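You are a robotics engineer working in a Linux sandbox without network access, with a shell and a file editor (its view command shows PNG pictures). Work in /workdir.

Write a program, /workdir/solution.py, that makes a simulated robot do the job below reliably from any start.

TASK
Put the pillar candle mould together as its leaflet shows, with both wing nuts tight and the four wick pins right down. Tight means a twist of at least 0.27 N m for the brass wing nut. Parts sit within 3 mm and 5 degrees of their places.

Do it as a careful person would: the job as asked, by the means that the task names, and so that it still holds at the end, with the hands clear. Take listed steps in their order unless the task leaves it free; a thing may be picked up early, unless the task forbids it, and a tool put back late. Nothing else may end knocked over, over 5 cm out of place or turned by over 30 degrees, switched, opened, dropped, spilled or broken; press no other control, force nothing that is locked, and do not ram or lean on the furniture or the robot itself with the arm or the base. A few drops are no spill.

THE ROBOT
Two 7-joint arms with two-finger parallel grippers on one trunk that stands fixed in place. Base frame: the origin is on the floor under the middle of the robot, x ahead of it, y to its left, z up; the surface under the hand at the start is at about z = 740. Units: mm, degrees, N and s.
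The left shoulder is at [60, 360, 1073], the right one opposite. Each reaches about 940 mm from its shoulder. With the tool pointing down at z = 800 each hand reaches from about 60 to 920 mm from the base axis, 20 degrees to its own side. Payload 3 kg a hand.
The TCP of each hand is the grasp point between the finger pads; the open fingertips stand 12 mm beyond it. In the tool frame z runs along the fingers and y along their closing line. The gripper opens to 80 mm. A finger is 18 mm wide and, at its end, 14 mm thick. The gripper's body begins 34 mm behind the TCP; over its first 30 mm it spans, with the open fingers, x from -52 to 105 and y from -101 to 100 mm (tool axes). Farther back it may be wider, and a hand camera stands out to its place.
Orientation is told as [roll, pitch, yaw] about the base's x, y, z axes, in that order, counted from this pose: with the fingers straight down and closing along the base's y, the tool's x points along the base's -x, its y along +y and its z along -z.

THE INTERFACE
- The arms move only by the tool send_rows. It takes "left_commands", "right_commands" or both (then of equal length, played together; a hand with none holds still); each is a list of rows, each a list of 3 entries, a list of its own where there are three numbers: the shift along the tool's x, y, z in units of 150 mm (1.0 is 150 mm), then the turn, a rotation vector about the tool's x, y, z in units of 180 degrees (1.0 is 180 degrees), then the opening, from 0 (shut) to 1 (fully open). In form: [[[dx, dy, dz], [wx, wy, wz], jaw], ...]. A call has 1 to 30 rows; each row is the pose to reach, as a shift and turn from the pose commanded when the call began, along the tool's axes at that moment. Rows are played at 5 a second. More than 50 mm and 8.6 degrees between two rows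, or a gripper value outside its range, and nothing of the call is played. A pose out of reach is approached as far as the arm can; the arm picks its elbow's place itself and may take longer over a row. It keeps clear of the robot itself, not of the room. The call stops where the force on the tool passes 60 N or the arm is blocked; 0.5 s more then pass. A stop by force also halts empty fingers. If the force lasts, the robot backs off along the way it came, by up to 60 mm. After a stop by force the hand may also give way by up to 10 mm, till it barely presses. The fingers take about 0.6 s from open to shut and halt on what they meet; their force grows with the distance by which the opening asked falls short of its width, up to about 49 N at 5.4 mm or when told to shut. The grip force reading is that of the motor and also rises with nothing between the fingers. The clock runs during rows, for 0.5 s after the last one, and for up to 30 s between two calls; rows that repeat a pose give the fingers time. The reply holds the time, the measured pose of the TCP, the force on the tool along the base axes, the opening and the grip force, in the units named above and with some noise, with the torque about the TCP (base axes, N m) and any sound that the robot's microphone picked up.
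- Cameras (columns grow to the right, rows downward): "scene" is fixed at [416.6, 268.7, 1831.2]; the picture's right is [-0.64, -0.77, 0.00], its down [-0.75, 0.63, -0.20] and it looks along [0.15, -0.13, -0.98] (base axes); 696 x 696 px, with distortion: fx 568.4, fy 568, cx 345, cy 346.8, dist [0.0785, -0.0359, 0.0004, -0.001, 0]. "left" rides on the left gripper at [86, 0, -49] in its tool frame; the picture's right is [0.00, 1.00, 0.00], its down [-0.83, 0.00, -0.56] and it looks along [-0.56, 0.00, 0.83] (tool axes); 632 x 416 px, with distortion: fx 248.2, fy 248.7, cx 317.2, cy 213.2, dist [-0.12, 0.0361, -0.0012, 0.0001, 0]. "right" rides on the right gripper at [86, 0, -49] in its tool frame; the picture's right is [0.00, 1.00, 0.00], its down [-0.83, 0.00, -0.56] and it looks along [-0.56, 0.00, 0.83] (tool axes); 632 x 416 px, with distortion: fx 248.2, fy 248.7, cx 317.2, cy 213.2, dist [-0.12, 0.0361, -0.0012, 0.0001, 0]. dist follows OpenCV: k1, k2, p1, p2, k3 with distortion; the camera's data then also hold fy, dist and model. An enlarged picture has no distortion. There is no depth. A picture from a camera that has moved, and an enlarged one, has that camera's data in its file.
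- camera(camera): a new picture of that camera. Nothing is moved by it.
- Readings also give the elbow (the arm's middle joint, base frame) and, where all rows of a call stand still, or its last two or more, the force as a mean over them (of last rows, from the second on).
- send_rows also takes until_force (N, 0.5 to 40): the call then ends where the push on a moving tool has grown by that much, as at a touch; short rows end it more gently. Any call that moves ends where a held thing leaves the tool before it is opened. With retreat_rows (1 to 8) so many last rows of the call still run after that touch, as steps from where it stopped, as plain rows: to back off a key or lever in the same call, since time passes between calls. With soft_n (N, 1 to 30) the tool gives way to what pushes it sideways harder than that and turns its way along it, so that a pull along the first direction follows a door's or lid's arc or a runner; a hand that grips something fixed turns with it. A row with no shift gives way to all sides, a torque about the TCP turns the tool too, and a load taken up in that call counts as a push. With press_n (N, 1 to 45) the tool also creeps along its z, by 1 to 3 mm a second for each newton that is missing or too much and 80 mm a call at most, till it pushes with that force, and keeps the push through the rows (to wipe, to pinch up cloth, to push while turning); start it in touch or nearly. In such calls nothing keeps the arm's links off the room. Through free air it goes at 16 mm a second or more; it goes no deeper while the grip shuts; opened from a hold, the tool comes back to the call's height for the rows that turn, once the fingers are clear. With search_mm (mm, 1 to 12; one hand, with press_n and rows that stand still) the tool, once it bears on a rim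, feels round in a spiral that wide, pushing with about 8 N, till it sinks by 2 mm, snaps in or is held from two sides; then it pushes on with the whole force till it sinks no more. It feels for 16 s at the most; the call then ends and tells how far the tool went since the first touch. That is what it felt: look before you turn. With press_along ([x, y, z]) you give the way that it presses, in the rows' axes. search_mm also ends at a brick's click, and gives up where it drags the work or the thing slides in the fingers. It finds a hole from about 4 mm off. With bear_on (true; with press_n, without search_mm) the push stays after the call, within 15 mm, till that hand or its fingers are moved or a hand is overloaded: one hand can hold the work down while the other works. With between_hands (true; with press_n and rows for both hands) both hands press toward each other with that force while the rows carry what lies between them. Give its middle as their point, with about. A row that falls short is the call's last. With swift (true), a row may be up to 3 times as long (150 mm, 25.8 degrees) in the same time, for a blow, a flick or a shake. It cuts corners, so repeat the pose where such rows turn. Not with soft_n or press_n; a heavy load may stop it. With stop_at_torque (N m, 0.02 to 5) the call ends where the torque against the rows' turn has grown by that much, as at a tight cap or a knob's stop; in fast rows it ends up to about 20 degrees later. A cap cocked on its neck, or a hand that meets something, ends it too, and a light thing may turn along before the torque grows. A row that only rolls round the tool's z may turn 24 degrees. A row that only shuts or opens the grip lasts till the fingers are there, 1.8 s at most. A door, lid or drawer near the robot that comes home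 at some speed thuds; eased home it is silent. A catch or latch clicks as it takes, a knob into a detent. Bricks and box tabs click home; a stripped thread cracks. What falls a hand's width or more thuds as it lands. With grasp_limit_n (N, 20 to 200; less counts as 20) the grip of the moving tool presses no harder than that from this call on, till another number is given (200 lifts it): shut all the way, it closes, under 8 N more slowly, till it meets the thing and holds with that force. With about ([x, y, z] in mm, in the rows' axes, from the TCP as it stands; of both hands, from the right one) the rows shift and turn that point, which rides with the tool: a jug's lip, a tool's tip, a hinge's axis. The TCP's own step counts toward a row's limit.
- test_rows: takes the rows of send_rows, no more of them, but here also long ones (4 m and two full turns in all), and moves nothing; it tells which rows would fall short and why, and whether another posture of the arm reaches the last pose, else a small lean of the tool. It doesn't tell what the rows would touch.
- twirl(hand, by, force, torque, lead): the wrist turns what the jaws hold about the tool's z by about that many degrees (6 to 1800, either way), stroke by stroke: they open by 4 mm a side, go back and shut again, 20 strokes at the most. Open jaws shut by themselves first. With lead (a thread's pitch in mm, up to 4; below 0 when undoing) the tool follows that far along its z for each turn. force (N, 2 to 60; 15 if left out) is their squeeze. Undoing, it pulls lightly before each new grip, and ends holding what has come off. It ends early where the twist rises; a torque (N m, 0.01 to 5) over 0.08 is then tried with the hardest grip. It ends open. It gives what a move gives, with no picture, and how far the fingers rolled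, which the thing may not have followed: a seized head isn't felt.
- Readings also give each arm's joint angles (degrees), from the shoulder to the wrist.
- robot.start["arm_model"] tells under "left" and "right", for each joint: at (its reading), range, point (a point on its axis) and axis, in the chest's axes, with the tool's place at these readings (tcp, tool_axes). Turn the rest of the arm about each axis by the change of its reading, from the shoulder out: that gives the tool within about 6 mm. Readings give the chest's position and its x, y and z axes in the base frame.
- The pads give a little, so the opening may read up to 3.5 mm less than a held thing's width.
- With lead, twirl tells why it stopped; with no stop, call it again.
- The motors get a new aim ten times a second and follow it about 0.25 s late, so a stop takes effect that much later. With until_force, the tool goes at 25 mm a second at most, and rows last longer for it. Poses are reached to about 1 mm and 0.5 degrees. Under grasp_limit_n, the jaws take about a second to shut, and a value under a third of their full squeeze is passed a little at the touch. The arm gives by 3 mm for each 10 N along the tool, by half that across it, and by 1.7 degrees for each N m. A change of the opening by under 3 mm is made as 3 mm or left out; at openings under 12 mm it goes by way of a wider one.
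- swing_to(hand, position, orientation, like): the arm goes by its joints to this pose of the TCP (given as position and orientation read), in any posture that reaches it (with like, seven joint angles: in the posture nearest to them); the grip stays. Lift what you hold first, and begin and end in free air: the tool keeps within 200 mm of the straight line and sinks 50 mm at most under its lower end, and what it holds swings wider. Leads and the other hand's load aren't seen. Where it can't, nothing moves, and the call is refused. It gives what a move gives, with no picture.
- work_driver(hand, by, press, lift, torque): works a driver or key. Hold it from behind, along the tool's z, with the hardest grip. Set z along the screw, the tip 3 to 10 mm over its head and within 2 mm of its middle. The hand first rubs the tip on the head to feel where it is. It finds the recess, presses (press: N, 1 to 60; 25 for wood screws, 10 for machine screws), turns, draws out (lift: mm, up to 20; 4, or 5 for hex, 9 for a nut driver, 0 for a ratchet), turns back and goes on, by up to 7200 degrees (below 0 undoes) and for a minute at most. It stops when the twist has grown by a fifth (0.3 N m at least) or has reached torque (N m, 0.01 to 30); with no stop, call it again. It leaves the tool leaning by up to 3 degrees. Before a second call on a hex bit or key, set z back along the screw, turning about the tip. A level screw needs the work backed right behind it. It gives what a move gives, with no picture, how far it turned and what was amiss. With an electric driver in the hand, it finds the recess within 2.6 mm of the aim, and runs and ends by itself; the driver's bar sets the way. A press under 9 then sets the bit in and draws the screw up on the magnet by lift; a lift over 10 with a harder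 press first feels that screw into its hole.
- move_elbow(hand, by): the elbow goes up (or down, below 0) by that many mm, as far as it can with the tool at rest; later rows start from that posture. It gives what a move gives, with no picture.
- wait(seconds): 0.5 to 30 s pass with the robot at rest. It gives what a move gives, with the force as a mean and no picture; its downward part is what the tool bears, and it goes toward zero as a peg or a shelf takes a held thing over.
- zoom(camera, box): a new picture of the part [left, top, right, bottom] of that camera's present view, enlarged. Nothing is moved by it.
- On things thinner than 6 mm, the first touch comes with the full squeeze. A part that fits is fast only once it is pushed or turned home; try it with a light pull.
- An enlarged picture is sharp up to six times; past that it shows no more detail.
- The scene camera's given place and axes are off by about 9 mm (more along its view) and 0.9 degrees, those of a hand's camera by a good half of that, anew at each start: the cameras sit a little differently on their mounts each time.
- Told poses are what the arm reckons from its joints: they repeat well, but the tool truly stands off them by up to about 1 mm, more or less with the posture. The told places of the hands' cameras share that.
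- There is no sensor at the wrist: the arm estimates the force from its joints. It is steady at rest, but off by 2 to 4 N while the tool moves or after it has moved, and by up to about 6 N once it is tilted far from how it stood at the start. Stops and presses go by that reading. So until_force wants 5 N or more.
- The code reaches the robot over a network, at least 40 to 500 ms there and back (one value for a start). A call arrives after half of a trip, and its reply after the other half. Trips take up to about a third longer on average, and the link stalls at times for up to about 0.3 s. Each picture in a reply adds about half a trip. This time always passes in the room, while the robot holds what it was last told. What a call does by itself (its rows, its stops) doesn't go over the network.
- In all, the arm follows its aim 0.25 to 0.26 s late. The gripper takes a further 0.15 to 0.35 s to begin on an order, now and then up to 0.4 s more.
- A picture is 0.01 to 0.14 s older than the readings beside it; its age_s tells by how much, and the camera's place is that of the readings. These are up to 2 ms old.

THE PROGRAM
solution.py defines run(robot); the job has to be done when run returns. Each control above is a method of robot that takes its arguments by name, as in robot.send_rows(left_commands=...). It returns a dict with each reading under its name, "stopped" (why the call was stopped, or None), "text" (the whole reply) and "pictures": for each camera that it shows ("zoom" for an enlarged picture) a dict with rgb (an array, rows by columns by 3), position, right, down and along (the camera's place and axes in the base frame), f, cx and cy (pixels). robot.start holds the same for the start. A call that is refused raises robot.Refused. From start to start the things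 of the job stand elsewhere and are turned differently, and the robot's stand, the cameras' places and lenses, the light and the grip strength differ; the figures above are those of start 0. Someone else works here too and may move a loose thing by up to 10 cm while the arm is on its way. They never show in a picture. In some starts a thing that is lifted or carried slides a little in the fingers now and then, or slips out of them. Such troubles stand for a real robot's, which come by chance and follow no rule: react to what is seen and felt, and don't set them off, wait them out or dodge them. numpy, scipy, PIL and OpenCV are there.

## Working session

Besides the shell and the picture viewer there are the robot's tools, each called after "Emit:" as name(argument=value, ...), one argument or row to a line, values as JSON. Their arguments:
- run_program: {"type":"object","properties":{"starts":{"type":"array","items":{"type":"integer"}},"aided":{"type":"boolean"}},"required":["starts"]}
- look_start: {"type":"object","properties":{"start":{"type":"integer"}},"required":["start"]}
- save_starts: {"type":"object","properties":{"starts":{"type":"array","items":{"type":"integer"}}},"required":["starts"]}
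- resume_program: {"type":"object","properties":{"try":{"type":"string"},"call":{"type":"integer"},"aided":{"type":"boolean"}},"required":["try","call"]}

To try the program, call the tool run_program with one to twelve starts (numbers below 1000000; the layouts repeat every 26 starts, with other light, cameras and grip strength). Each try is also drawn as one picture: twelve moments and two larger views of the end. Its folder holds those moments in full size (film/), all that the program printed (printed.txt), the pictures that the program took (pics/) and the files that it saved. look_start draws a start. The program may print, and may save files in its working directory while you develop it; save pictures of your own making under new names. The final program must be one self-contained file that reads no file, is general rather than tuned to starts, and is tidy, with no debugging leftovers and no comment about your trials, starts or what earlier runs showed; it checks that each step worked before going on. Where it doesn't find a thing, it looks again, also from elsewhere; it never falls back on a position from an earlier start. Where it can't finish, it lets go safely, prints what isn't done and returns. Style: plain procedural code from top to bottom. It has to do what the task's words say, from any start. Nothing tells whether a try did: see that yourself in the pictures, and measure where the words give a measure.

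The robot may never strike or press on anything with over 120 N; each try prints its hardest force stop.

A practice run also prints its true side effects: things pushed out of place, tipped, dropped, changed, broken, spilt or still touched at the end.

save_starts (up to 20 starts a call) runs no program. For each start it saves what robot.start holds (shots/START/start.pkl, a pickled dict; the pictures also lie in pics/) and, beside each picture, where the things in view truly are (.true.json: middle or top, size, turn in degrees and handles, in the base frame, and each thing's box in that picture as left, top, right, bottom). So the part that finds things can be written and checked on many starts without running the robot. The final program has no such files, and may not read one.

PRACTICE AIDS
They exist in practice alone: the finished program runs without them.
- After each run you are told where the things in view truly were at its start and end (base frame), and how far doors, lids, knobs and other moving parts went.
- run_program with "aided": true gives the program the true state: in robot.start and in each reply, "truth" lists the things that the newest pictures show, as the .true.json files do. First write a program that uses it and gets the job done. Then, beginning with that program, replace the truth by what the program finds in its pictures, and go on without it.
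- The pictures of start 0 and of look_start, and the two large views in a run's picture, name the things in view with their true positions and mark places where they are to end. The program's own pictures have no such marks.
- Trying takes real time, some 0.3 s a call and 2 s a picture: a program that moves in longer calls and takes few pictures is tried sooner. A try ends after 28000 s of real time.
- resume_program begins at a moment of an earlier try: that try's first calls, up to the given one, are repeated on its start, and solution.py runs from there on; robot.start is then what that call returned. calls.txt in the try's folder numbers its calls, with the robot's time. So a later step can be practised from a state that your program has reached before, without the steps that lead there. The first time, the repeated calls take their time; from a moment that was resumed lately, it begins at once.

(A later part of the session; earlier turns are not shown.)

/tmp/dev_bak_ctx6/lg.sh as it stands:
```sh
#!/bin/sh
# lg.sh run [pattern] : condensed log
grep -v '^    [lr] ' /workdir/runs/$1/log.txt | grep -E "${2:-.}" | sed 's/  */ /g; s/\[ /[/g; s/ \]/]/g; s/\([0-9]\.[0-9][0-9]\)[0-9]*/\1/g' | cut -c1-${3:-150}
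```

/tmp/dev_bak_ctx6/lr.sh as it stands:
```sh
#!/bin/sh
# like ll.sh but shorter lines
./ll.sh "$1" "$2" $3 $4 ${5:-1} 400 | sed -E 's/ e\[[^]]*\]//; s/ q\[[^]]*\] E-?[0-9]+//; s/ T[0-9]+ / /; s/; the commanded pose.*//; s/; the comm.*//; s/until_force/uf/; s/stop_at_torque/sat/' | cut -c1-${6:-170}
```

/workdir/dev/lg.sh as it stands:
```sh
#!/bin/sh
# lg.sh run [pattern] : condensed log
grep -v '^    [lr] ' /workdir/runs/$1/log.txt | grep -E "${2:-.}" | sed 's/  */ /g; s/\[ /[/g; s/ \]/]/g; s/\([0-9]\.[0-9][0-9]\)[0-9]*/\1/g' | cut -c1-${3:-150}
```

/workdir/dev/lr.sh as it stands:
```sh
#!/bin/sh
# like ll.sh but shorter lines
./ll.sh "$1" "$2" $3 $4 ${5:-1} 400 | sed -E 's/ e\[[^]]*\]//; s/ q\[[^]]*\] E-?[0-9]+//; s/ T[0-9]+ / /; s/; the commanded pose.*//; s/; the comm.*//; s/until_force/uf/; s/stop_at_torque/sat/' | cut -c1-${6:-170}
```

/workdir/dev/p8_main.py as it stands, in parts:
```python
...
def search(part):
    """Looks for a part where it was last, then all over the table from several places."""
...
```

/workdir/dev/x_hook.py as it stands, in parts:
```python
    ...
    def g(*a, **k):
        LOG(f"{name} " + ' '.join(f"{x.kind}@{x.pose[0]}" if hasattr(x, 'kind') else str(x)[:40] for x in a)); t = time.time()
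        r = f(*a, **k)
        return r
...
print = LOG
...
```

```bash
cd /workdir/dev; cat p2_vision.py p3_find.py p5_survey.py; ls ../runs | tail -12
```

```text
# ---------------------------------------------------------------- fitting shapes to pictures

def outline(view, shape, pose, blockers):
    """Points on the shape's visible edges, in its own frame, their outward normals in the picture and shades."""
    hidden = view.hidden | cover(view, blockers, 3)
    inner = cover(view, [carry(pose, solid) for solid in shape.solids], -2)
    inner |= cover(view, [carry(pose, mark) for mark in shape.marks], 1)
    points, normals, shades = [], [], []
    for piece, shade in zip(shape.solids + shape.marks, [None] * len(shape.solids) + shape.shades):
        corners = project(view, carry(pose, piece)).clip(-5000, 5000)
        order = cv2.convexHull(np.float32(corners), returnPoints=False).ravel()
        order = np.r_[order, order[0]]
        way = np.r_[0, np.cumsum(length(np.diff(corners[order], axis=0)))]
        stops = np.linspace(0, way[-1], int(np.clip(way[-1] / 6, 14, 140)), endpoint=False) + 1
        here, ahead = (np.column_stack([np.interp(stops + d, way, c) for c in piece[order].T]) for d in (0, 0.5))
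        pixels = project(view, carry(pose, here))
        along = project(view, carry(pose, ahead)) - pixels
        keep = (pixels > 4).all(1) & (pixels < vec(*hidden.shape[::-1]) - 5).all(1) & (length(along) > 1e-6)
        u, v = np.int32(pixels[keep].round()).T
        keep[keep] = ~(hidden[v, u] | (inner[v, u] & (shade is None)))
        points.append(here[keep])
        normals.append(along[keep, ::-1] * (1, -1) / length(along[keep])[:, None])
        shades.append(np.full(keep.sum(), shade or 0))
    return np.vstack(points), np.vstack(normals), np.concatenate(shades)


def sample(image, pixels):
    pixels = np.float32(pixels)
    return cv2.remap(image, pixels[..., 0], pixels[..., 1], cv2.INTER_LINEAR, borderMode=cv2.BORDER_REPLICATE)


def contrast(image, pixels, normals, shades):
    """The strength of an edge across these normals, relative to the brightness there."""
    outside, inside = sample(image, pixels + 0.7 * normals), sample(image, pixels - 0.7 * normals)
    step = inside - outside
    return length(step) / (length(inside + outside) / 2 + 60) * np.where(step[..., 2] * shades >= 0, 1, 0.4)


def best_shift(view, pixels, normals, shades, reach):
    """The shift of an outline, within reach, that lays it best on the picture's edges, and how well it does."""
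    step = max(reach / 16, 1.0)
    image = cv2.GaussianBlur(view.soft, (0, 0), 0.6 * step)
    shifts = np.mgrid[-16:17, -16:17].reshape(2, -1).T * step
    shifts = shifts[length(shifts) <= reach]
    votes = np.sqrt(contrast(image, pixels + shifts[:, None], normals * step, shades)).mean(1)
    votes *= 1 - 0.08 * (length(shifts) / reach) ** 2
    return shifts[votes.argmax()], votes.max()


def scale_at(view, points):
    """Pixels to the millimetre."""
    return view.lens["f"] / abs((points.mean(0) - view.eye[0]).dot(view.eye[1][:, 2]))


def nearest_edges(view, pixels, normals, shades, reach):
    """Where the picture has an edge across each outline point, and whether it has one."""
    steps = np.arange(-reach - 0.5, reach + 0.6, 0.5)
    line = pixels[:, None] + steps[:, None] * normals[:, None]
    along = (normals[:, ::-1] * (1, -1))[:, None]
    strength = sum(contrast(view.soft, line + k * along, normals[:, None], shades[:, None]) for k in (-1.5, 0, 1.5)) / 3
    before, middle, after = strength[:, :-2], strength[:, 1:-1], strength[:, 2:]
    peaks = middle * (middle >= before) * (middle > after) * np.exp(-0.7 * (steps[1:-1] / reach) ** 2)
    best = np.arange(len(pixels)), peaks.argmax(1)
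    bend = np.minimum(before[best] - 2 * middle[best] + after[best], -1e-9)
    offset = steps[1:-1][best[1]] + np.clip(0.25 * (before[best] - after[best]) / bend, -0.5, 0.5)
    edges = pixels + offset[:, None] * normals
    lengthwise = contrast(view.soft, edges[:, None], along, 0)[:, 0]
    return edges, (peaks[best] > 0.016) & (lengthwise < 0.6 * middle[best])


def misfit(match, pose, eye=None):
    view, points, normals, edges = match
    return ((project(view, carry(pose, points), eye) - edges) * normals).sum(1)


def soften(errors, scale):
    return np.sign(errors) * scale * np.sqrt(np.log1p((errors / scale) ** 2))


def fit(views, shape, guess, spread, reach=0.0, blockers=(), axes=np.eye(3)):
    """Fits a shape's pose to the edges in some pictures.

    spread says how far the guess may be off along and about the axes, reach how far to search first.
    Returns the pose, the share of the outline that lies on edges, and the matched edges.
    """
    def posed(change):
        change = change * spread
        return guess[0] + axes @ change[:3], Rotation.from_rotvec(axes @ change[3:], degrees=True).as_matrix() @ guess[1]

    change, spread = np.zeros(6), np.array(spread, float)
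    for window in [0] * bool(reach) + [9, 6, 4, 2.5, 2.5]:
        matches, total = [], 0
        for view in views:
            points, normals, shades = outline(view, shape, posed(change), blockers)
            if len(points) < 10:
                continue
            pixels, total = project(view, carry(posed(change), points)), total + len(points)
            if window:
                edges, found = nearest_edges(view, pixels, normals, shades, window)
            else:
                shift, _ = best_shift(view, pixels, normals, shades, reach * scale_at(view, carry(guess, points)))
                edges, found = pixels + shift, slice(None)
            matches.append((view, points[found], normals[found], edges[found]))
        if total < 10:
            return guess, 0.0, []

        def errors(trial):
            misfits = np.concatenate([misfit(match, posed(trial)) for match in matches])
            return np.r_[soften(misfits, max(window / 4, 0.7) if window else 20) * np.sqrt(100 / total), trial]
        change = least_squares(errors, change, method="lm", x_scale="jac", max_nfev=120).x
    pose = posed(change)
    return pose, sum((abs(misfit(match, pose)) < 1.5).sum() for match in matches) / total, matches


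# ---------------------------------------------------------------- searching the table

CELL = 2.0
GRID = np.stack(np.meshgrid(np.arange(248, 1060, CELL), np.arange(-400, 760, CELL), indexing="ij"), -1)


def from_above(view, height):
    """The picture laid out on a level plane above the table, as log colours, and where it is seen."""
    points = np.dstack([GRID, np.full(GRID.shape[:2], S.table + height)])
    pixels = project(view, points.reshape(-1, 3)).reshape(GRID.shape)
    inside = (pixels > 1).all(2) & (pixels < vec(*view.hidden.shape[::-1]) - 2).all(2)
    inside &= (points - view.eye[0]) @ view.eye[1][:, 2] > 40
    steep = length(GRID - view.eye[0][:2]) < 1.25 * (view.eye[0][2] - S.table - height)
    return np.log(sample(view.soft, pixels) + 12), inside & steep & (sample(np.float32(view.hidden), pixels) == 0)


def hues(view, tone):
    """How much redder, bluer and brighter than the table top these log colours are."""
    r, g, b = np.moveaxis(tone - S.wood[view.hand], -1, 0)
    return r - g, b - (r + g) / 2, (r + g + b) / 3


def ramp(values, low, high):
    return np.float32(np.clip((values - low) / (high - low), 0, 1))


def learn_wood(view):
    tone, seen = from_above(view, 0)
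    S.wood[view.hand] = np.median(tone[seen & (GRID[..., 0] < 750) & (abs(GRID[..., 1] - 150) < 300)], axis=0)


def mosaic(views, height, cue):
    """The mean of a colour cue over the pictures that show each place, and where any does."""
    total, count = 0, 0
    for view in views:
        tone, seen = from_above(view, height)
        total, count = total + seen * cue(*hues(view, tone)), count + seen
    return total / np.maximum(count, 1), count > 0


def on_bench(right=70, left=10):
    """The mask of the places between the tape and the table's left edge, with these margins beyond them."""
    across = (GRID - S.bench[0][:2]) @ S.bench[1][:2, 1]
    return (across > -right) & (across < S.bench_width + left)


def best_match(maps, patterns, yaws, allowed):
    """Where some weighted areas, one set for each map, cover the most, as (score, xy, yaw)."""
    maps = [cv2.resize(np.float32(cue), None, fx=0.5, fy=0.5, interpolation=cv2.INTER_AREA) for cue in maps]
    found = []
    for yaw in yaws:
        u, v = (np.mgrid[-58:59, -58:59].transpose(1, 2, 0) * 2 * CELL @ turn("z", yaw)[:2, :2]).transpose(2, 0, 1)
        kernels = [sum(weight * area / max(area.sum(), 1) for area, weight in areas) for areas in patterns(u, v)]
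        score = allowed[::2, ::2] * sum(cv2.filter2D(cue, -1, np.float32(kernel)) for cue, kernel in zip(maps, kernels))
        i, j = np.unravel_index(score.argmax(), score.shape)
        found.append((float(score[i, j]), GRID[2 * i, 2 * j] + CELL / 2, yaw))
    return max(found, key=lambda match: match[0])


def find_bar(views, kind, top):
    """The best place for the stand, the plate or the leaflet's foot with its top that high, as (score, pose)."""
    half, thick = {"stand": ((148, 37), STAND_TOP), "plate": ((142, 26), PLATE_THICK), "leaflet": ((210, 6), top)}[kind]
    grey, seen = mosaic(views, top, lambda red, blue, bright: ramp(blue - red, 0.12, 0.28) * ramp(bright, -0.7, -0.4))

    def patterns(u, v):
        u, beyond, v = abs(u), (v > 0) & (kind == "leaflet"), abs(v)
        body = (u < half[0]) & (v < half[1])
        holes = (np.hypot(abs(u[..., None] - SEATS).min(2), v) < 13) & (kind == "plate")
        ends, sides = (u < half[0] + 16) & (v < half[1]) & ~body, (u < half[0]) & (v < half[1] + 14) & ~body
        return [[(body & ~holes, 1.0), (ends, -0.3), (sides & ~beyond, -0.7), (holes, -0.5)]]
    yaws, allowed = range(-180, 0, 2), on_bench()
    if kind == "leaflet":  # it faces the robot from behind the stand
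        yaws = heading(S.bench[1][:, 0]) + np.arange(-100, -79, 2)
        allowed = on_bench(-280, -280) & (GRID[..., 0] > S.stand[0][0] + 60)
    score, xy, yaw = best_match([np.where(seen, grey, 0.4)], patterns, yaws, allowed)
    return score, upright([*xy, S.table + top - thick], yaw)


def find_bench(views):
    """The work place: a pose on the tape with x along it, and the width from there to the table's edge."""
    tape, seen = mosaic(views, 0, lambda red, blue, bright: ramp(blue - red, 0.4, 0.7))
    wood, _ = mosaic(views, 0, lambda red, blue, bright: ramp(-abs(blue - red), -0.25, -0.15))

    def profile(cue, yaw):
        bins = np.int32((GRID[seen] - (650, 0)) @ turn("z", yaw)[:2, 1] / 4 + 200.5).clip(0, 449)
        return np.bincount(bins, cue[seen], 450) / np.maximum(np.bincount(bins, minlength=450), 200)

    def stripes(yaw):
        across = np.convolve(profile(tape, yaw), np.ones(3) / 3, "same")
        return (across - np.maximum(np.roll(across, 5), np.roll(across, -5)))[:260]
    yaw = max(np.arange(-25, 25.1, 0.5), key=lambda angle: stripes(angle).max())
    middle = stripes(yaw).argmax()
    bare = profile(wood, yaw)[middle:]
    width = 4 * (np.convolve(bare, np.r_[-np.ones(10), np.ones(10)], "same")[125:].argmax() + 125)
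    return upright(vec(650, 0, S.table) + turn("z", yaw)[:, 1] * 4 * (middle - 200), yaw), width


def rods(stand):
    return [carry(stand, drum(4, STAND_TOP, ROD_TOP - 9, x)) for x in RODS]


def solve_mount(hand, matches, stand, stand_spread):
    """Finds how a camera truly sits on its hand, from the stand's edges in several pictures."""
    def errors(x):
        pose = chain(stand, upright(x[6:9], x[9]))
        misfits = [soften(misfit(m, pose, nudged(m[0].told, x[:6])), 0.8) * np.sqrt(30 / len(m[1])) for m in matches]
        return np.r_[np.concatenate(misfits), x[:6] / vec(5, 5, 8, 0.6, 0.6, 0.6) / 2, x[6:] / stand_spread / 2]
    x = least_squares(errors, np.zeros(10), x_scale="jac").x
    S.mount_error[hand] = x[:6]
    return chain(stand, upright(x[6:9], x[9]))


def average(image, inner, outer, sector=None):
    """The mean of a map over a ring round each cell, or over one eighth of that ring."""
    reach = int(outer / CELL) + 1
    x, y = np.mgrid[-reach:reach + 1, -reach:reach + 1] * CELL
    kernel = (np.hypot(x, y) >= inner) & (np.hypot(x, y) < outer)
    if sector is not None:
        kernel &= abs(wrap(heading((x, y)) - 45 * sector)) < 30
    return cv2.filter2D(np.float32(image), -1, np.float32(kernel / kernel.sum()))


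def likeness(view, kind, floor, fallen):
    """A map of how much each place looks like a loose part of this kind, and where it can tell."""
    tone, seen = from_above(view, floor + (FALLEN_AT if fallen else SEEN_AT)[kind])
    red, blue, bright = hues(view, tone)
    if kind == "plug":
        cue = ramp(red, 0.35, 0.6) * ramp(-bright, 0.1, 0.4)
        score = average(cue, 0, 20) - average(cue, 31, 37)
    elif kind == "guide" and fallen:
        cue = ramp(blue - red, 0.6, 1.0)
        score = average(cue, 0, 15) - np.max([average(cue, 28, 34, k) for k in range(8)], axis=0)
    elif kind == "tube" and fallen:
        cue = ramp(blue - red, 0.12, 0.28) * ramp(bright, -0.7, -0.4)
        score = average(cue, 0, 27) - average(cue, 46, 54)
    elif kind == "guide":
        cue = ramp(blue - red, 0.6, 1.0)
        score = np.sort([average(cue, 11, 18, k) for k in range(8)], axis=0)[1] - average(cue, 25, 31)
    elif kind == "tube":
        cue = bright + 0.7 * (blue - red)
        rims = [average(cue, 19, 22.5, k) - average(cue, 11, 16, k) for k in range(8)]
        score = ramp(np.min(rims, axis=0), 0.1, 0.8) * ramp(-average(bright, 0, 14), 0.3, 0.7)
        score *= ramp(-average(red, 0, 14), -0.3, -0.15)
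    elif kind == "nut":
        cue = ramp(-blue - 0.5 * red.clip(0), 0.12, 0.35) * ramp(-red, -0.45, -0.3)
        score = 2.2 * (average(cue, 0, 17) - 1.5 * average(cue, 26, 34))
    else:
        cue = ramp(-bright, 0.8, 1.2) * ramp(-abs(red + 0.15), -0.4, -0.25)
        score = average(cue, 0, 6) - average(cue, 13, 18)
    return score.clip(0, 1), average(seen, 0, 14 if kind == "pin" else 26) > 0.99


def likeness_map(views, kind, floor=0, fallen=False):
    scores, seen = np.swapaxes([likeness(view, kind, floor, fallen) for view in views], 0, 1)
    return (scores * seen).sum(0) / np.maximum(seen.sum(0), 1.5) * on_bench(110)


def spot(views, kind, floor=0, fallen=False):
    """The places that look like a part of this kind in these pictures, as (score, xy), best first."""
    score, found = likeness_map(views, kind, floor, fallen), []
    while score.max() > 0.15 and len(found) < 12:
        best = np.unravel_index(score.argmax(), score.shape)
        apart = length(GRID - GRID[best])
        weights = (score - 0.7 * score[best]).clip(0) * (apart < 14)
        found.append((float(score[best]), np.tensordot(weights, GRID, 2) / weights.sum()))
        score[apart < 30] = 0
    return found


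def find_holder(views):
    """The best place for the pin holder, an orange block under a row of knobs, as (score, pose)."""
    knobs = cv2.dilate(likeness_map(views, "pin"), np.ones((9, 9)))
    orange, seen = mosaic(views, HOLDER_TOP, lambda red, blue, bright: ramp(red - blue, 0.08, 0.22) * ramp(bright, -0.9, -0.7))

    def patterns(u, v):
        body, holes = (abs(u) < 85) & (abs(v) < 22), np.hypot(abs(u[..., None] - HOLES).min(2), v) < 5
        return [(body, 1.0), ((abs(u) < 105) & (abs(v) < 42) & ~body, -1.0)], [(holes, 0.7)]
    score, xy, yaw = best_match([orange, knobs], patterns, range(-180, 0, 2), on_bench())
    return score, upright([*xy, S.table], yaw)


def pins_in_holder(views):
    """For each hole of the holder, how well a pin's knob is seen over it and where, as (score, xy)."""
    knobs = spot(views, "pin")
    holes = [carry(S.holder, (x, 0, 0))[:2] for x in HOLES]
    return [next((knob for knob in knobs if length(knob[1] - hole) < 14), (0.0, hole)) for hole in holes]


# ---------------------------------------------------------------- getting to know the table

LOOKOUTS = (((560, 150, 1100), (0, 15, 0)), ((540, 380, 1080), (0, 15, 0)), ((750, 380, 1080), (0, 10, 0)),
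            ((700, 30, 1080), (-20, 10, 0)), ((540, -40, 1080), (-10, 15, 0)))
SHIFTS = ((0, 0, 0), (-70, 60, -20), (-30, -40, -50))  # of the lookouts, for further looks


def go(hand, position=None, attitude=None, **options):
    stopped = move(hand, position, attitude, **options)
    if stopped:
        raise Trouble("the arm stopped on its way: " + stopped)


def look_round(shift=(0, 0, 0)):
    """Pictures of the whole work place from high above."""
    views = []
    for position, attitude in LOOKOUTS:
        go("left", vec(*position) + shift, attitude)
        views.append(look("left"))
    return views


def silhouettes(but=None):
    """The solids of the parts, as they may hide something in a picture."""
    return [carry(part.pose, solid) for part in S.parts if part is not but for solid in solids_of(part.kind)]


def stand_edges(views, spread, reach):
    """The stand's edges in those of the pictures that show it well."""
    fits = [fit([view], SHAPES["stand"], S.stand, spread, reach, rods(S.stand) + silhouettes()) for view in views]
    return [match for _, quality, matches in fits if quality > 0.6 for match in matches]


def calibrate_left(views):
    """Finds the stand, the table's height and how the left camera sits on its hand."""
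    matches = stand_edges(views, (10, 10, 10, 0.7, 0.7, 3), 25)
    S.stand = solve_mount("left", matches, S.stand, vec(30, 30, 30, 5))
    for yaw in (-180, -90, 0, 80):
        go("left", vec(*S.stand[0][:2], S.at["left"][2]), (yaw, 0, 0))
        go("left", S.stand[0] + 175 * UP)
        matches += stand_edges([look("left"), look("left", S.stand[0] + STAND_TOP * UP, 70)], (3, 3, 3, 0.5, 0.5, 1), 6)
    S.stand = solve_mount("left", matches, S.stand, vec(30, 30, 30, 5))
    set_jaws("left", 0)
    go("left", carry(S.stand, (RODS[0], 0, 175)), (0, 0, 0))
    go("left", carry(S.stand, (RODS[0], 0, ROD_TOP + TIP + 20)))
    if not move("left", S.at["left"] - 50 * UP, step=2.5, until_force=7):
        raise Trouble("the stand's rod is not where it was seen")
    S.table = S.at["left"][2] - TIP - ROD_TOP
    go("left", S.at["left"] + 50 * UP)
    S.stand = solve_mount("left", matches, (vec(*S.stand[0][:2], S.table), S.stand[1]), vec(5, 5, 0.01, 2))
    S.jaw["left"] = 80
    for yaw in heading(S.stand[1][:, 0]) + vec(-90, 90):
        go("left", S.stand[0] + 160 * UP, (yaw, 0, 0))
        go("left", S.stand[0] + 50 * UP)
        matches += stand_edges([look("left"), look("left", S.stand[0] + STAND_TOP * UP, 45)], (1, 1, 1, 0.2, 0.2, 0.5), 3)
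        go("left", S.stand[0] + 160 * UP)
    S.stand = solve_mount("left", matches, S.stand, vec(5, 5, 0.01, 2))
    S.calibrated.add("left")
    for view in views:
        view.eye = nudged(view.told, S.mount_error["left"])


def calibrate_right():
    target, views = carry(S.stand, (SEATS[-1], 0, 40)), []
    for vantage in vantages("right", target):
        travel("right", vantage.position, vantage.attitude)
        views += [look("right"), look("right", target, 80)]
    matches = stand_edges(views, (10, 10, 10, 0.7, 0.7, 1), 20)
    if matches:
        solve_mount("right", matches, S.stand, np.full(4, 0.01))
        S.calibrated.add("right")


def new_part(kind, pose):
    """held is the pose in the tool's frame, seat the place in the mould, sure whether the pose can be trusted."""
    S.parts.append(SimpleNamespace(kind=kind, pose=pose, held=None, hand=None, seat=None, done=False, sure=kind != "nut"))


def loose(kind):
    return [part for part in S.parts if part.kind == kind and part.seat is None]


def map_scenery(leaflet):
    """Notes as obstacles the leaflet, the neighbours' leaflets and things on both sides of it, and the wall."""
    def area(near, far, right, left, top):
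        return slab(S.bench, ((far - near) / 2, (left - right) / 2), top, (foot + (near + far) / 2, (left + right) / 2))
    foot, edge = carry(inverse(S.bench), leaflet[0])[0], S.bench_width
    facing = S.bench[0], S.bench[1] @ turn("z", -90)
    S.scenery = [slab(leaflet, (215, 74), 139, (0, 71), slope=1.77),
                 *(slab(facing, (250, 72), 135, (x, foot + 70), slope=1.83) for x in (380, -edge - 320)),
                 area(-165, 0, -230, -44, 28), area(-310, -185, -230, -63, 80), area(-340, 100, -600, -230, 125),
                 area(-330, -160, edge + 50, edge + 500, 28), area(-160, 100, edge + 50, edge + 500, 60),
                 area(195, 300, -600, edge + 500, 150)]


def find_things(views):
    """Notes all the parts and the things round them. Returns False if the pictures do not show all."""
    S.bench, S.bench_width = find_bench(views)
    leaflet, quality, _ = fit(views, SHAPES["leaflet"], find_bar(views, "leaflet", 5)[1], (10, 10, 0.1, 0.1, 0.1, 2), 25)
    holder_score, S.holder = find_holder(views)
    plate_score, S.plate_rest = find_bar(views, "plate", PLATE_ON_REST)
    print("SCORE leaflet holder plate", quality, holder_score, plate_score)
    found = [("plate", S.plate_rest)] + [("pin", upright([*xy, S.table + PIN_IN_HOLDER])) for _, xy in pins_in_holder(views)]
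    for kind in ("plug", "tube", "nut", "guide"):
        found += [(kind, upright([*xy, S.table])) for score, xy in spot(views, kind)[:len(PLACES[kind])] if score > 0.3]
        print("SCORE", kind, [(round(s, 2), p.round().tolist()) for s, p in spot(views, kind)[:len(PLACES[kind]) + 1]])
    if min(quality, holder_score, plate_score) < 0.45 or len(found) < sum(map(len, PLACES.values())):
        return False
    for kind, pose in found:
        new_part(kind, pose)
    map_scenery(leaflet)
    return True


def survey():
    go("right", PARK["right"], (0, 0, 0))
    views = []
    for shift in SHIFTS:
        views += look_round(shift)
        if "left" not in S.calibrated:
            learn_wood(views[0])
            S.bench, S.bench_width = find_bench(views)
            score, S.stand = find_bar(views, "stand", STAND_TOP)
            print("SCORE stand", score)
            if score < 0.4:
                continue
            calibrate_left(views)
        if find_things(views):
            return calibrate_right()
    raise Trouble("not all parts of the mould are to be seen")
038_start8
039_start14
039_start26
039_start8
040_start12
040_start2
040_start7
040_start8
041_start15
041_start2
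041_start6
041_start7
```

```bash
cd /workdir/dev; ./lg.sh 041_start7 "Setback|pick|set_down|EXAMINE|examine|===" 130 | head -70; cat ll.sh
```

```text
examine nut@[435.03 127.34 745.4] [435.03 127.34 745.4]
EXAMINE nut 0.87 [442.9 121.34 753.08] 90.21
examine nut@[541.93 41.88 745.4] [541.93 41.88 745.4]
EXAMINE nut 0.84 [541.26 33.55 752.81] 89.87
=== plug -81.0 t109.8 T82
pick plug@[766.77 326.9 745.4] namespace(hand='left', position=array([7
=== plug -27.0 t133.8 T101
pick plug@[518.78 121.13 745.4] namespace(hand='left', position=array([5
=== plug 27.0 t152.4 T116
pick plug@[575.35 303.31 745.4] namespace(hand='left', position=array([5
=== plug 81.0 t174.9 T137
pick plug@[552.75 475.02 745.4] namespace(hand='left', position=array([5
Setback: the arm stopped on its way: stopped in row 5 (left hand): the held thing left the tool; the commanded pose is now the mea
examine plug@[595.07 279.2 832.94] [595.09 279.18 744.89]
EXAMINE plug 0.17 [613.94 265.71 772.76] 92.34
examine plug@[595.07 279.2 832.94] [581.39 350.21 745.4]
EXAMINE plug 0.63 [580.36 349.25 767.11] 179.77
=== plug 81.0 t243.2 T184
pick plug@[580.36 349.25 767.11] namespace(hand='left', position=array([5
set_down plug@[580.57 349.05 767.27]
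examine plug@[499.86 260.77 767.73] [500.08 259.96 745.4]
EXAMINE plug 0.65 [500.01 261.42 767.37] 179.87
pick plug@[500.01 261.42 767.37] namespace(hand='left', position=array([5
set_down plug@[499.91 261.29 767.29]
examine plug@[499.72 260.65 767.39] [499.89 260.14 745.4]
EXAMINE plug 0.64 [499.6 260.46 767.42] 179.61
pick plug@[499.6 260.46 767.42] namespace(hand='left', position=array([4
set_down plug@[499.75 260.44 767.44]
examine plug@[459.81 499.16 767.48] [460.09 499.52 745.4]
EXAMINE plug 0.65 [459.63 498.3 767.37] 179.86
pick plug@[459.63 498.3 767.37] namespace(hand='left', position=array([4
set_down plug@[459.9 498.51 767.31]
examine plug@[460.65 260.77 767.66] [460.9 260.03 745.4]
EXAMINE plug 0.62 [460.56 261.63 767.59] 179.69
pick plug@[460.56 261.63 767.59] namespace(hand='left', position=array([4
set_down plug@[460.61 261.55 767.59]
examine plug@[460.44 259.91 767.32] [460.73 259.51 745.4]
EXAMINE plug 0.66 [460.15 260.55 767.46] 179.49
pick plug@[460.15 260.55 767.46] namespace(hand='left', position=array([4
Setback: the grip on the plug failed
examine plug@[460.12 260.42 767.45] [460.04 260.42 745.4]
EXAMINE plug 0.09 [477.5 268.09 773.95] 89.44
examine plug@[460.12 260.42 767.45] [535.08 308.51 745.4]
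EXAMINE plug 0.67 [533.67 307.23 767.66] 179.24
=== plug 81.0 t478.4 T362
pick plug@[533.67 307.23 767.66] namespace(hand='left', position=array([5
set_down plug@[533.57 306.65 767.6]
examine plug@[500.12 260.77 767.23] [499.91 260.09 745.4]
EXAMINE plug 0.63 [499.85 261.45 767.55] 179.40
pick plug@[499.85 261.45 767.55] namespace(hand='left', position=array([4
set_down plug@[499.74 261.33 767.45]
examine plug@[499.41 261.31 767.86] [499.84 260.5 745.4]
EXAMINE plug 0.64 [499.52 262.2 767.76] 179.56
pick plug@[499.52 262.2 767.76] namespace(hand='left', position=array([4
set_down plug@[499.27 262.32 767.61]
examine plug@[499.63 259.3 767.25] [500.35 259.69 745.4]
EXAMINE plug 0.64 [498.91 258.61 767.37] 178.90
pick plug@[498.91 258.61 767.37] namespace(hand='left', position=array([4
set_down plug@[499.12 258.53 767.39]
examine plug@[500.52 260.15 767.68] [500.24 259.55 745.4]
EXAMINE plug 0.63 [500.42 260.77 767.75] 179.82
pick plug@[500.42 260.77 767.75] namespace(hand='left', position=array([5
set_down plug@[500.81 261.23 767.57]
examine plug@[500. 259.96 768.3] [500.68 259.95 745.4]
EXAMINE plug 0.66 [499.21 259.93 767.42] 179.68
pick plug@[499.21 259.93 767.42] namespace(hand='left', position=array([4
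set_down plug@[499.48 259.5 767.36]
examine plug@[500.24 260.19 767.3] [499.93 259.69 745.4]
EXAMINE plug 0.66 [500.67 260.75 767.38] 179.33
pick plug@[500.67 260.75 767.38] namespace(hand='left', position=array([5
#!/bin/sh
# ll.sh run pattern before after [nth] : raw log around a match
n=$(grep -n -E "$2" /workdir/runs/$1/log.txt | sed -n "${5:-1}p" | cut -d: -f1)
sed -n "$((n-$3)),$((n+$4))p" /workdir/runs/$1/log.txt | sed 's/  */ /g; s/\[ /[/g; s/ \]/]/g; s/\([0-9]\.[0-9][0-9]\)[0-9]*/\1/g; s/stopped in row/STOP/; s/ (left hand)//; s/ c[0-9]* / /' | cut -c1-${6:-200}
```

```bash
cd /workdir/dev; ./lr.sh 041_start7 "pick plug" 0 22 5 190; cat fv.py
```

```text
pick plug@[580.36 349.25 767.11] namespace(hand='left', position=array([5
 l 13r p[580.5 348.8 858.1] a[-166. 0.1 0.2] F[0.3 -0.9 -1.1] Tz-0.1 o59.0 g0.1 t248.4 
 l 2r p[580.3 349.1 828.] a[-165.9 0.1 0.2] F[-0.6 -1.7 -0.7] Tz-0.01 o59.0 g0.0 t249.4 
 fit plug v46 q0.63 n92 d[0.21 -0.21 0.16] r[-0.26 0.64 -0.49]
 l 2r p[579.8 348.7 783.] a[-166.5 0.1 0.2] F[-0.1 0.7 -2.] Tz-0.03 o59.0 g0.1 t250.7 
 l 5r p[580.3 348.8 758.3] a[-166.4 0.1 0.2] F[0. 0.3 -1.] Tz0.08 o59.0 g0.0 t252.5 {'uf': 10} 
 l 3r p[580.1 349.3 759.] a[-166.4 -0. -0.1] F[-0.7 -0.4 1.7] Tz0.01 o36.9 g40.6 t255.1 
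set_down plug@[580.57 349.05 767.27]
 l 5r p[579.8 349. 851.] a[-166.4 -0. -0.1] F[-0.8 1. -2.4] Tz0.02 o36.9 g41.1 t257.2 
 l 11r p[499.9 259.9 851.7] a[-87.9 -0.2 0.] F[1.6 0.5 -1.5] Tz-0.03 o36.9 g41.1 t260.0 
 l 3r p[499.9 260.6 771.2] a[-87.9 -0.2 0.] F[-1. 0.1 -0.7] Tz-0.02 o36.9 g41.4 t261.2 
 fit plug v47 q0.53 n47 d[-0.16 0.04 0.44] r[-0.18 -2.7 -0.14]
 fit plug v47 q0.56 n51 d[-0.4 -0.32 0.49] r[-0.93 -2.59 -0.56]
 l 5r p[500.2 261.6 760.3] a[-87.9 -0.2 0.] F[-0.2 -0.5 -1.4] Tz0.03 o36.9 g41.2 t263.1 {'uf': 8} 
 l 3r p[500.2 261.6 760.3] a[-87.9 -0.2 0.] F[-0.2 -0.5 -1.1] Tz0.03 o56.9 g0.1 t264.6 
 l 4r p[500.2 262. 820.] a[-87.9 -0.2 0.1] F[-0.8 -0.3 -0.9] Tz-0.13 o56.9 g0.1 t266.1 
examine plug@[499.86 260.77 767.73] [500.08 259.96 745.4]
 l 3r p[500.3 261.1 853.7] a[-87.9 -0.2 0.1] F[-0.8 -0.2 -1.5] Tz-0.01 o79.8 g0.1 t267.3 
 l 3r p[501.5 230. 853.9] a[-87.7 15.1 -0.1] F[-1.6 -0.4 -0.1] Tz-0.02 o79.8 g0.2 t268.5 
 l 2r p[501.3 230.2 858.] a[-87.7 15. -0.1] F[-0.5 0.2 -0.7] Tz-0.1 o79.8 g0.0 t269.6 
 l 21r p[499.8 258.8 858.1] a[69.1 1.7 -0.2] F[-0.3 -0.9 -2.1] Tz-0.09 o79.8 g0.0 t274.4 
 l 4r p[500.4 264.5 857.2] a[92.1 0.1 -0.2] F[-1.4 0. -1.9] Tz-0.03 o79.8 g0.0 t275.8 
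 recognise plug v[48, 49] at [500.08 259.96 745.4]
# fv.py run scale cols fitfile-prefixes... : overlays of logged fits
exec(open('/workdir/dev/off.py').read())
import sys
d=sorted(glob.glob(f'/workdir/runs/{sys.argv[1]}*/'),key=len)[0]; ims=[]
for a in sys.argv[4:]:
    v=loadv(d+f'v{int(a):03d}.pkl'); im=v.rgb.copy(); im[v.hidden]=im[v.hidden]*0.75
    for f in sorted(glob.glob(d+f'f{int(a):03d}_*')):
        name,guess,spread,reach,bl,axes,pose,q,*sh=pickle.load(open(f,'rb'))
        shape=sh[0] if sh else SHAPES[name or 'plug']
        overlay(v,shape,pose,bl,im,(255,0,255) if q>0.6 else (255,255,0))
    if len(sys.argv[2].split('c'))>1: im=im[88:328,166:466]
    ims.append(im)
show(ims,int(sys.argv[3]),float(sys.argv[2].rstrip('c')))
```

```bash
cd /workdir/dev; cat > slips.py <<'E'
import re,glob,sys
for d in sorted(sum((glob.glob(f'/workdir/runs/{r}_*') for r in sys.argv[1:]),[])):
    try: L=open(d+'/log.txt').read().split('\n')
    except: continue
    picks=0; out=[]
    for i,l in enumerate(L):
        if l.startswith('pick '): picks+=1; kind=l.split()[1].split('@')[0]; pi=i
        if l.startswith('Setback') and re.search('left the|grip on the .* failed',l):
            rows=[x for x in L[pi:i] if x.startswith('    l') or x.startswith('    r')]
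            f=lambda x:(float(re.search(r' p\[([^\]]*)\]',x).group(1).split()[2]),float(re.search(r' o([\d.]+)',x).group(1)),float(re.search(r' g([\d.]+)',x).group(1)),float(re.search(r' t([\d.]+)',x).group(1)))
            rows=[f(x) for x in rows]; g=[k for k,r in enumerate(rows) if r[2]>10]
            rows=rows[g[0]:] if g else rows[-1:]
            out.append(f"   #{picks} {kind} "+' '.join(f"(z{r[0]-rows[0][0]:.0f} o{r[1]:.0f} t{r[3]-rows[0][3]:.1f})" for r in rows[:1]+rows[1:][-3:]))
    print(d.split('/')[-1],picks,'picks'); print('\n'.join(out)) if out else 0
E
python3 slips.py 036 038 039 040 041
```

```text
036_start1 15 picks
   #15 nut (z0 o38 t0.0) (z113 o38 t14.6) (z113 o38 t16.9) (z110 o15 t19.6)
036_start10 11 picks
036_start2 12 picks
036_start4 14 picks
   #14 nut (z0 o38 t0.0) (z102 o20 t169.1) (z102 o20 t173.4) (z102 o20 t174.0)
   #14 nut (z0 o38 t0.0) (z103 o20 t200.4) (z103 o20 t204.1) (z103 o20 t204.7)
   #14 nut (z0 o38 t0.0) (z104 o21 t233.0) (z104 o21 t234.1) (z104 o17 t236.9)
   #14 nut (z0 o38 t0.0) (z103 o21 t265.8) (z103 o22 t266.8) (z103 o19 t269.4)
   #14 nut (z0 o38 t0.0) (z103 o20 t294.6) (z103 o20 t298.2) (z103 o19 t298.7)
   #14 nut (z0 o38 t0.0) (z102 o22 t327.5) (z102 o23 t328.5) (z102 o18 t331.3)
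   #14 nut (z0 o38 t0.0) (z103 o21 t361.0) (z103 o21 t362.0) (z103 o18 t364.6)
   #14 nut (z0 o38 t0.0) (z103 o21 t394.8) (z103 o21 t395.8) (z103 o17 t398.4)
038_start12 3 picks
038_start14 14 picks
   #13 nut (z0 o16 t0.0)
038_start15 17 picks
   #4 plug (z0 o38 t0.0) (z133 o28 t3.0)
   #13 nut (z0 o17 t0.0)
   #17 nut (z0 o38 t0.0) (z113 o38 t9.9) (z113 o38 t12.1) (z108 o15 t14.6)
038_start8 12 picks
039_start14 8 picks
039_start26 9 picks
039_start8 8 picks
040_start12 19 picks
   #1 plug (z0 o0 t0.0)
   #8 tube (z0 o44 t0.0) (z103 o0 t2.1)
   #14 plate (z0 o28 t0.0) (z82 o0 t1.9)
040_start2 12 picks
040_start7 14 picks
040_start8 17 picks
041_start15 21 picks
   #2 plug (z0 o0 t0.0)
   #9 tube (z0 o43 t0.0) (z135 o33 t1.9)
   #16 nut (z0 o0 t0.0)
   #20 nut (z0 o0 t0.0)
   #21 nut (z0 o0 t0.0)
041_start2 12 picks
041_start6 20 picks
   #6 tube (z0 o44 t0.0) (z135 o34 t2.5)
041_start7 37 picks
   #4 plug (z0 o36 t0.0) (z88 o36 t1.7) (z88 o0 t3.3)
   #10 plug (z0 o0 t0.0)
   #19 plug (z0 o36 t0.0) (z32 o36 t1.7) (z32 o0 t4.1)
   #37 plug (z0 o36 t0.0) (z32 o36 t1.7) (z32 o12 t6.6)
```

```bash
cd /workdir/dev; cat off.py sub.py tw.py; for r in 040_start12 040_start8 040_start7 041_start6; do echo $r; grep -c SLIP ../runs/$r/log.txt; ls ../runs/$r/*.state | xargs -n1 basename | tr '\n' ' '; done; nproc
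```

```text
import pickle, glob, json, numpy as np, cv2
from types import SimpleNamespace
np.set_printoptions(suppress=True, linewidth=200, precision=2)
for f in sorted(glob.glob('/workdir/dev/p[0-9]_*.py')): exec(open(f).read())
def loadv(f):
    v = SimpleNamespace(**pickle.load(open(f,'rb')))
    v.soft = cv2.GaussianBlur(np.float32(v.rgb), (0, 0), 0.8)
    return v
def show(ims, cols=2, scale=1.0, out='/workdir/dev/m.png'):
    ims=[np.dstack([m]*3) if m.ndim==2 else m for m in ims]
    ims=[cv2.resize(np.uint8(np.clip(np.nan_to_num(m),0,255)),None,fx=scale,fy=scale,interpolation=cv2.INTER_AREA if scale<1 else cv2.INTER_CUBIC) for m in ims]
    w=max(m.shape[1] for m in ims); h=max(m.shape[0] for m in ims)
    W=np.zeros((h*((len(ims)+cols-1)//cols),w*cols,3),np.uint8)
    for i,m in enumerate(ims): W[i//cols*h:i//cols*h+m.shape[0], i%cols*w:i%cols*w+m.shape[1]]=m
    cv2.imwrite(out,W[...,::-1])
def truth(s):
    T={}
    for t in json.load(open(f'/workdir/shots/{s%26}/pics/000_scene.true.json'))['things']:
        T.setdefault(t['name'].split()[-1],[]).append(t)
    return T

def overlay(view, shape, pose, blockers=(), im=None, col=(255,0,255)):
    if im is None: im=view.rgb.copy()
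    pts,n,_=outline(view,shape,pose,blockers)
    if len(pts):
        for u,v in project(view,carry(pose,pts)): cv2.circle(im,(int(u*16),int(v*16)),10,col,-1,cv2.LINE_AA,4)
    return im
def setup(s):
    S.table=740.; S.wood={}; S.mount_error={'left':np.zeros(6)}
    V=[loadv(f'/workdir/runs/008_start{s}/{n}.pkl') for n in ['o0','o1','o2','o3','o4','c0','c1','c2']]
    learn_wood(V[0]); sc,st=find_bar(V[:5],'stand'); M=[]; Q=[]
    for v in V:
        p,q,m=fit([v],SHAPES['stand'],st,(10,10,10,.7,.7,3),25,rods(st)); Q.append(round(q,2))
        if q>0.5: M+=m
    st=solve_mount('left',M,st,vec(30,30,30,5)); S.table=st[0][2]; S.stand=st
    for v in V: v.eye=nudged(v.told,S.mount_error['left'])
    return V,sc,Q
def oldview(f):
    pic,r=pickle.load(open(f,'rb')); told=camera_pose(pic); m=np.load('/workdir/dev/cal0.npy')[:6]
    o=r['left_orientation']; tool=(np.array(r['left_position']), turn('xyz',o)@frame((0,0,0)))
    v=SimpleNamespace(hand='left',lens=pic,rgb=pic['rgb'],told=told,eye=nudged(told,m),tool=tool)
    v.soft=cv2.GaussianBlur(np.float32(v.rgb),(0,0),0.8); v.hidden=cover(v,[carry(tool,p) for p in fingers(r['left_opening'])],4)
    return v
def tri(views,pix):
    return least_squares(lambda P: np.concatenate([project(v,P)[0]-p for v,p in zip(views,pix)]), [600,0,760.])
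def shapefit(views, make, g0, poses, spread, iters=3, blockers=(), steps=(0.5,0.15)):
    g=np.array(g0,float)
    for it in range(iters):
        poses=[fit(views,make(g),p,spread,0,blockers)[0] for p in poses]
        blur=[cv2.GaussianBlur(v.soft,(0,0),1.8 if it<1 else 0.6) for v in views]
        def cost(g):
            c=0
            for p in poses:
                for v,b in zip(views,blur):
                    pts,n,sh=outline(v,make(g),p,blockers)
                    if len(pts)>5: c+=np.sqrt(contrast(b,project(v,carry(p,pts)),n,sh)).mean()
            return c
        best=cost(g)
        for st in steps:
            for i in range(len(g)):
                for sg in (1,-1):
                    while True:
                        h=g.copy(); h[i]+=sg*st; c=cost(h)
                        if c<=best: break
                        g,best=h,c
    return g,poses
def load_run(run, state='survey'):
    d=sorted(glob.glob(f'/workdir/runs/{run}*/'),key=len)[0]
    for k,v in pickle.load(open(d+state+'.state','rb')).items(): setattr(S,k,v)
    def V(a,b=None):
        out=[loadv(d+f'v{i:03d}.pkl') for i in range(a,(b or a)+1)]
        for v in out: v.eye=nudged(v.told,S.mount_error[v.hand])
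        return out
    return V
RUNS={s:f'037_start{s}' for s in (3,5,6,7,8,9,12,14,15,26)}; RUNS.update({s:f'036_start{s}' for s in (1,2,4,10)})
def survey_of(s):
    if s in RUNS: return load_run(RUNS[s],'plug' if RUNS[s][:3]=='036' else 'end')(0,4)
    load_run('037_start3','end'); S.parts=[]; S.table=truth(s)['plug'][0]['foot_top_z'][0]
    V=[loadv(f'/workdir/runs/037_start{s}/v{i:03d}.pkl') for i in range(17)]
    learn_wood(V[0]); S.bench,S.bench_width=find_bench(V[:5]); S.stand=find_bar(V[:5],'stand',16)[1]
    S.stand=solve_mount('left',stand_edges(V,(10,10,10,.7,.7,3),25),S.stand,vec(30,30,0.01,5))
    for v in V: v.eye=nudged(v.told,S.mount_error['left'])
    S.bench,S.bench_width=find_bench(V[:5])
    return V[:5]
def sub(f, a, b):
    f='/workdir/dev/'+f; s=open(f).read(); assert s.count(a)==1, (f,a,s.count(a)); open(f,'w').write(s.replace(a,b))
def setdef(f, name, text):
    import re
    f='/workdir/dev/'+f; s=open(f).read(); a=s.index('\ndef '+name+'(')+1
    m=re.search(r'\n\n\n', s[a:]); b=a+m.start() if m else len(s.rstrip('\n'))
    open(f,'w').write(s[:a]+text.strip('\n')+s[b:] if text else s[:a]+s[b+3:])
import sys,re,numpy as np
out=[]
for l in open('/workdir/runs/%s/log.txt'%sys.argv[1]):
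    if l.startswith('TW ['):
        a=np.array(l[4:l.index(']')].split(),float); y,o=l[l.index(']')+1:].split()
        out.append(f"{y}:{a.mean():.2f}"+('o' if float(o)>19 else '')+('' if len(a)<5 else '*'))
    elif l.startswith('NUT'): out.append('\nNUT '+re.sub(r' +',' ',l[4:l.index(']')+1])+' w%.0f'%float(l[l.index(']')+1:].split()[0]))
    elif l.startswith('TWIST'): out.append('<%.2f>'%float(l.split()[1]))
    elif l.startswith('SLIP'): out.append('s%.0f%s'%(float(l.split()[1]),'!'*(float(l.split()[2])<.6)))
    elif l.startswith('UNDO'): out.append('\n'+l)
    elif 'fit stand' in l and out and 'r[' in l and '\n' not in out[-1][:1]: out.append('\nstand '+re.sub(r' +',' ',l[l.index('d['):-1]))
s=' '.join(out).split('\n'); k=next(i for i,x in enumerate(s) if ':' in x)
print('\n'.join(s[k-1:]))
040_start12
0
end.state nut.state plate.state plug.state snug.state tube.state 040_start8
0
end.state nut.state plate.state plug.state snug.state tube.state 040_start7
0
end.state nut.state plate.state plug.state snug.state tube.state 041_start6
83
nut.state plate.state plug.state snug.state tube.state 2
```

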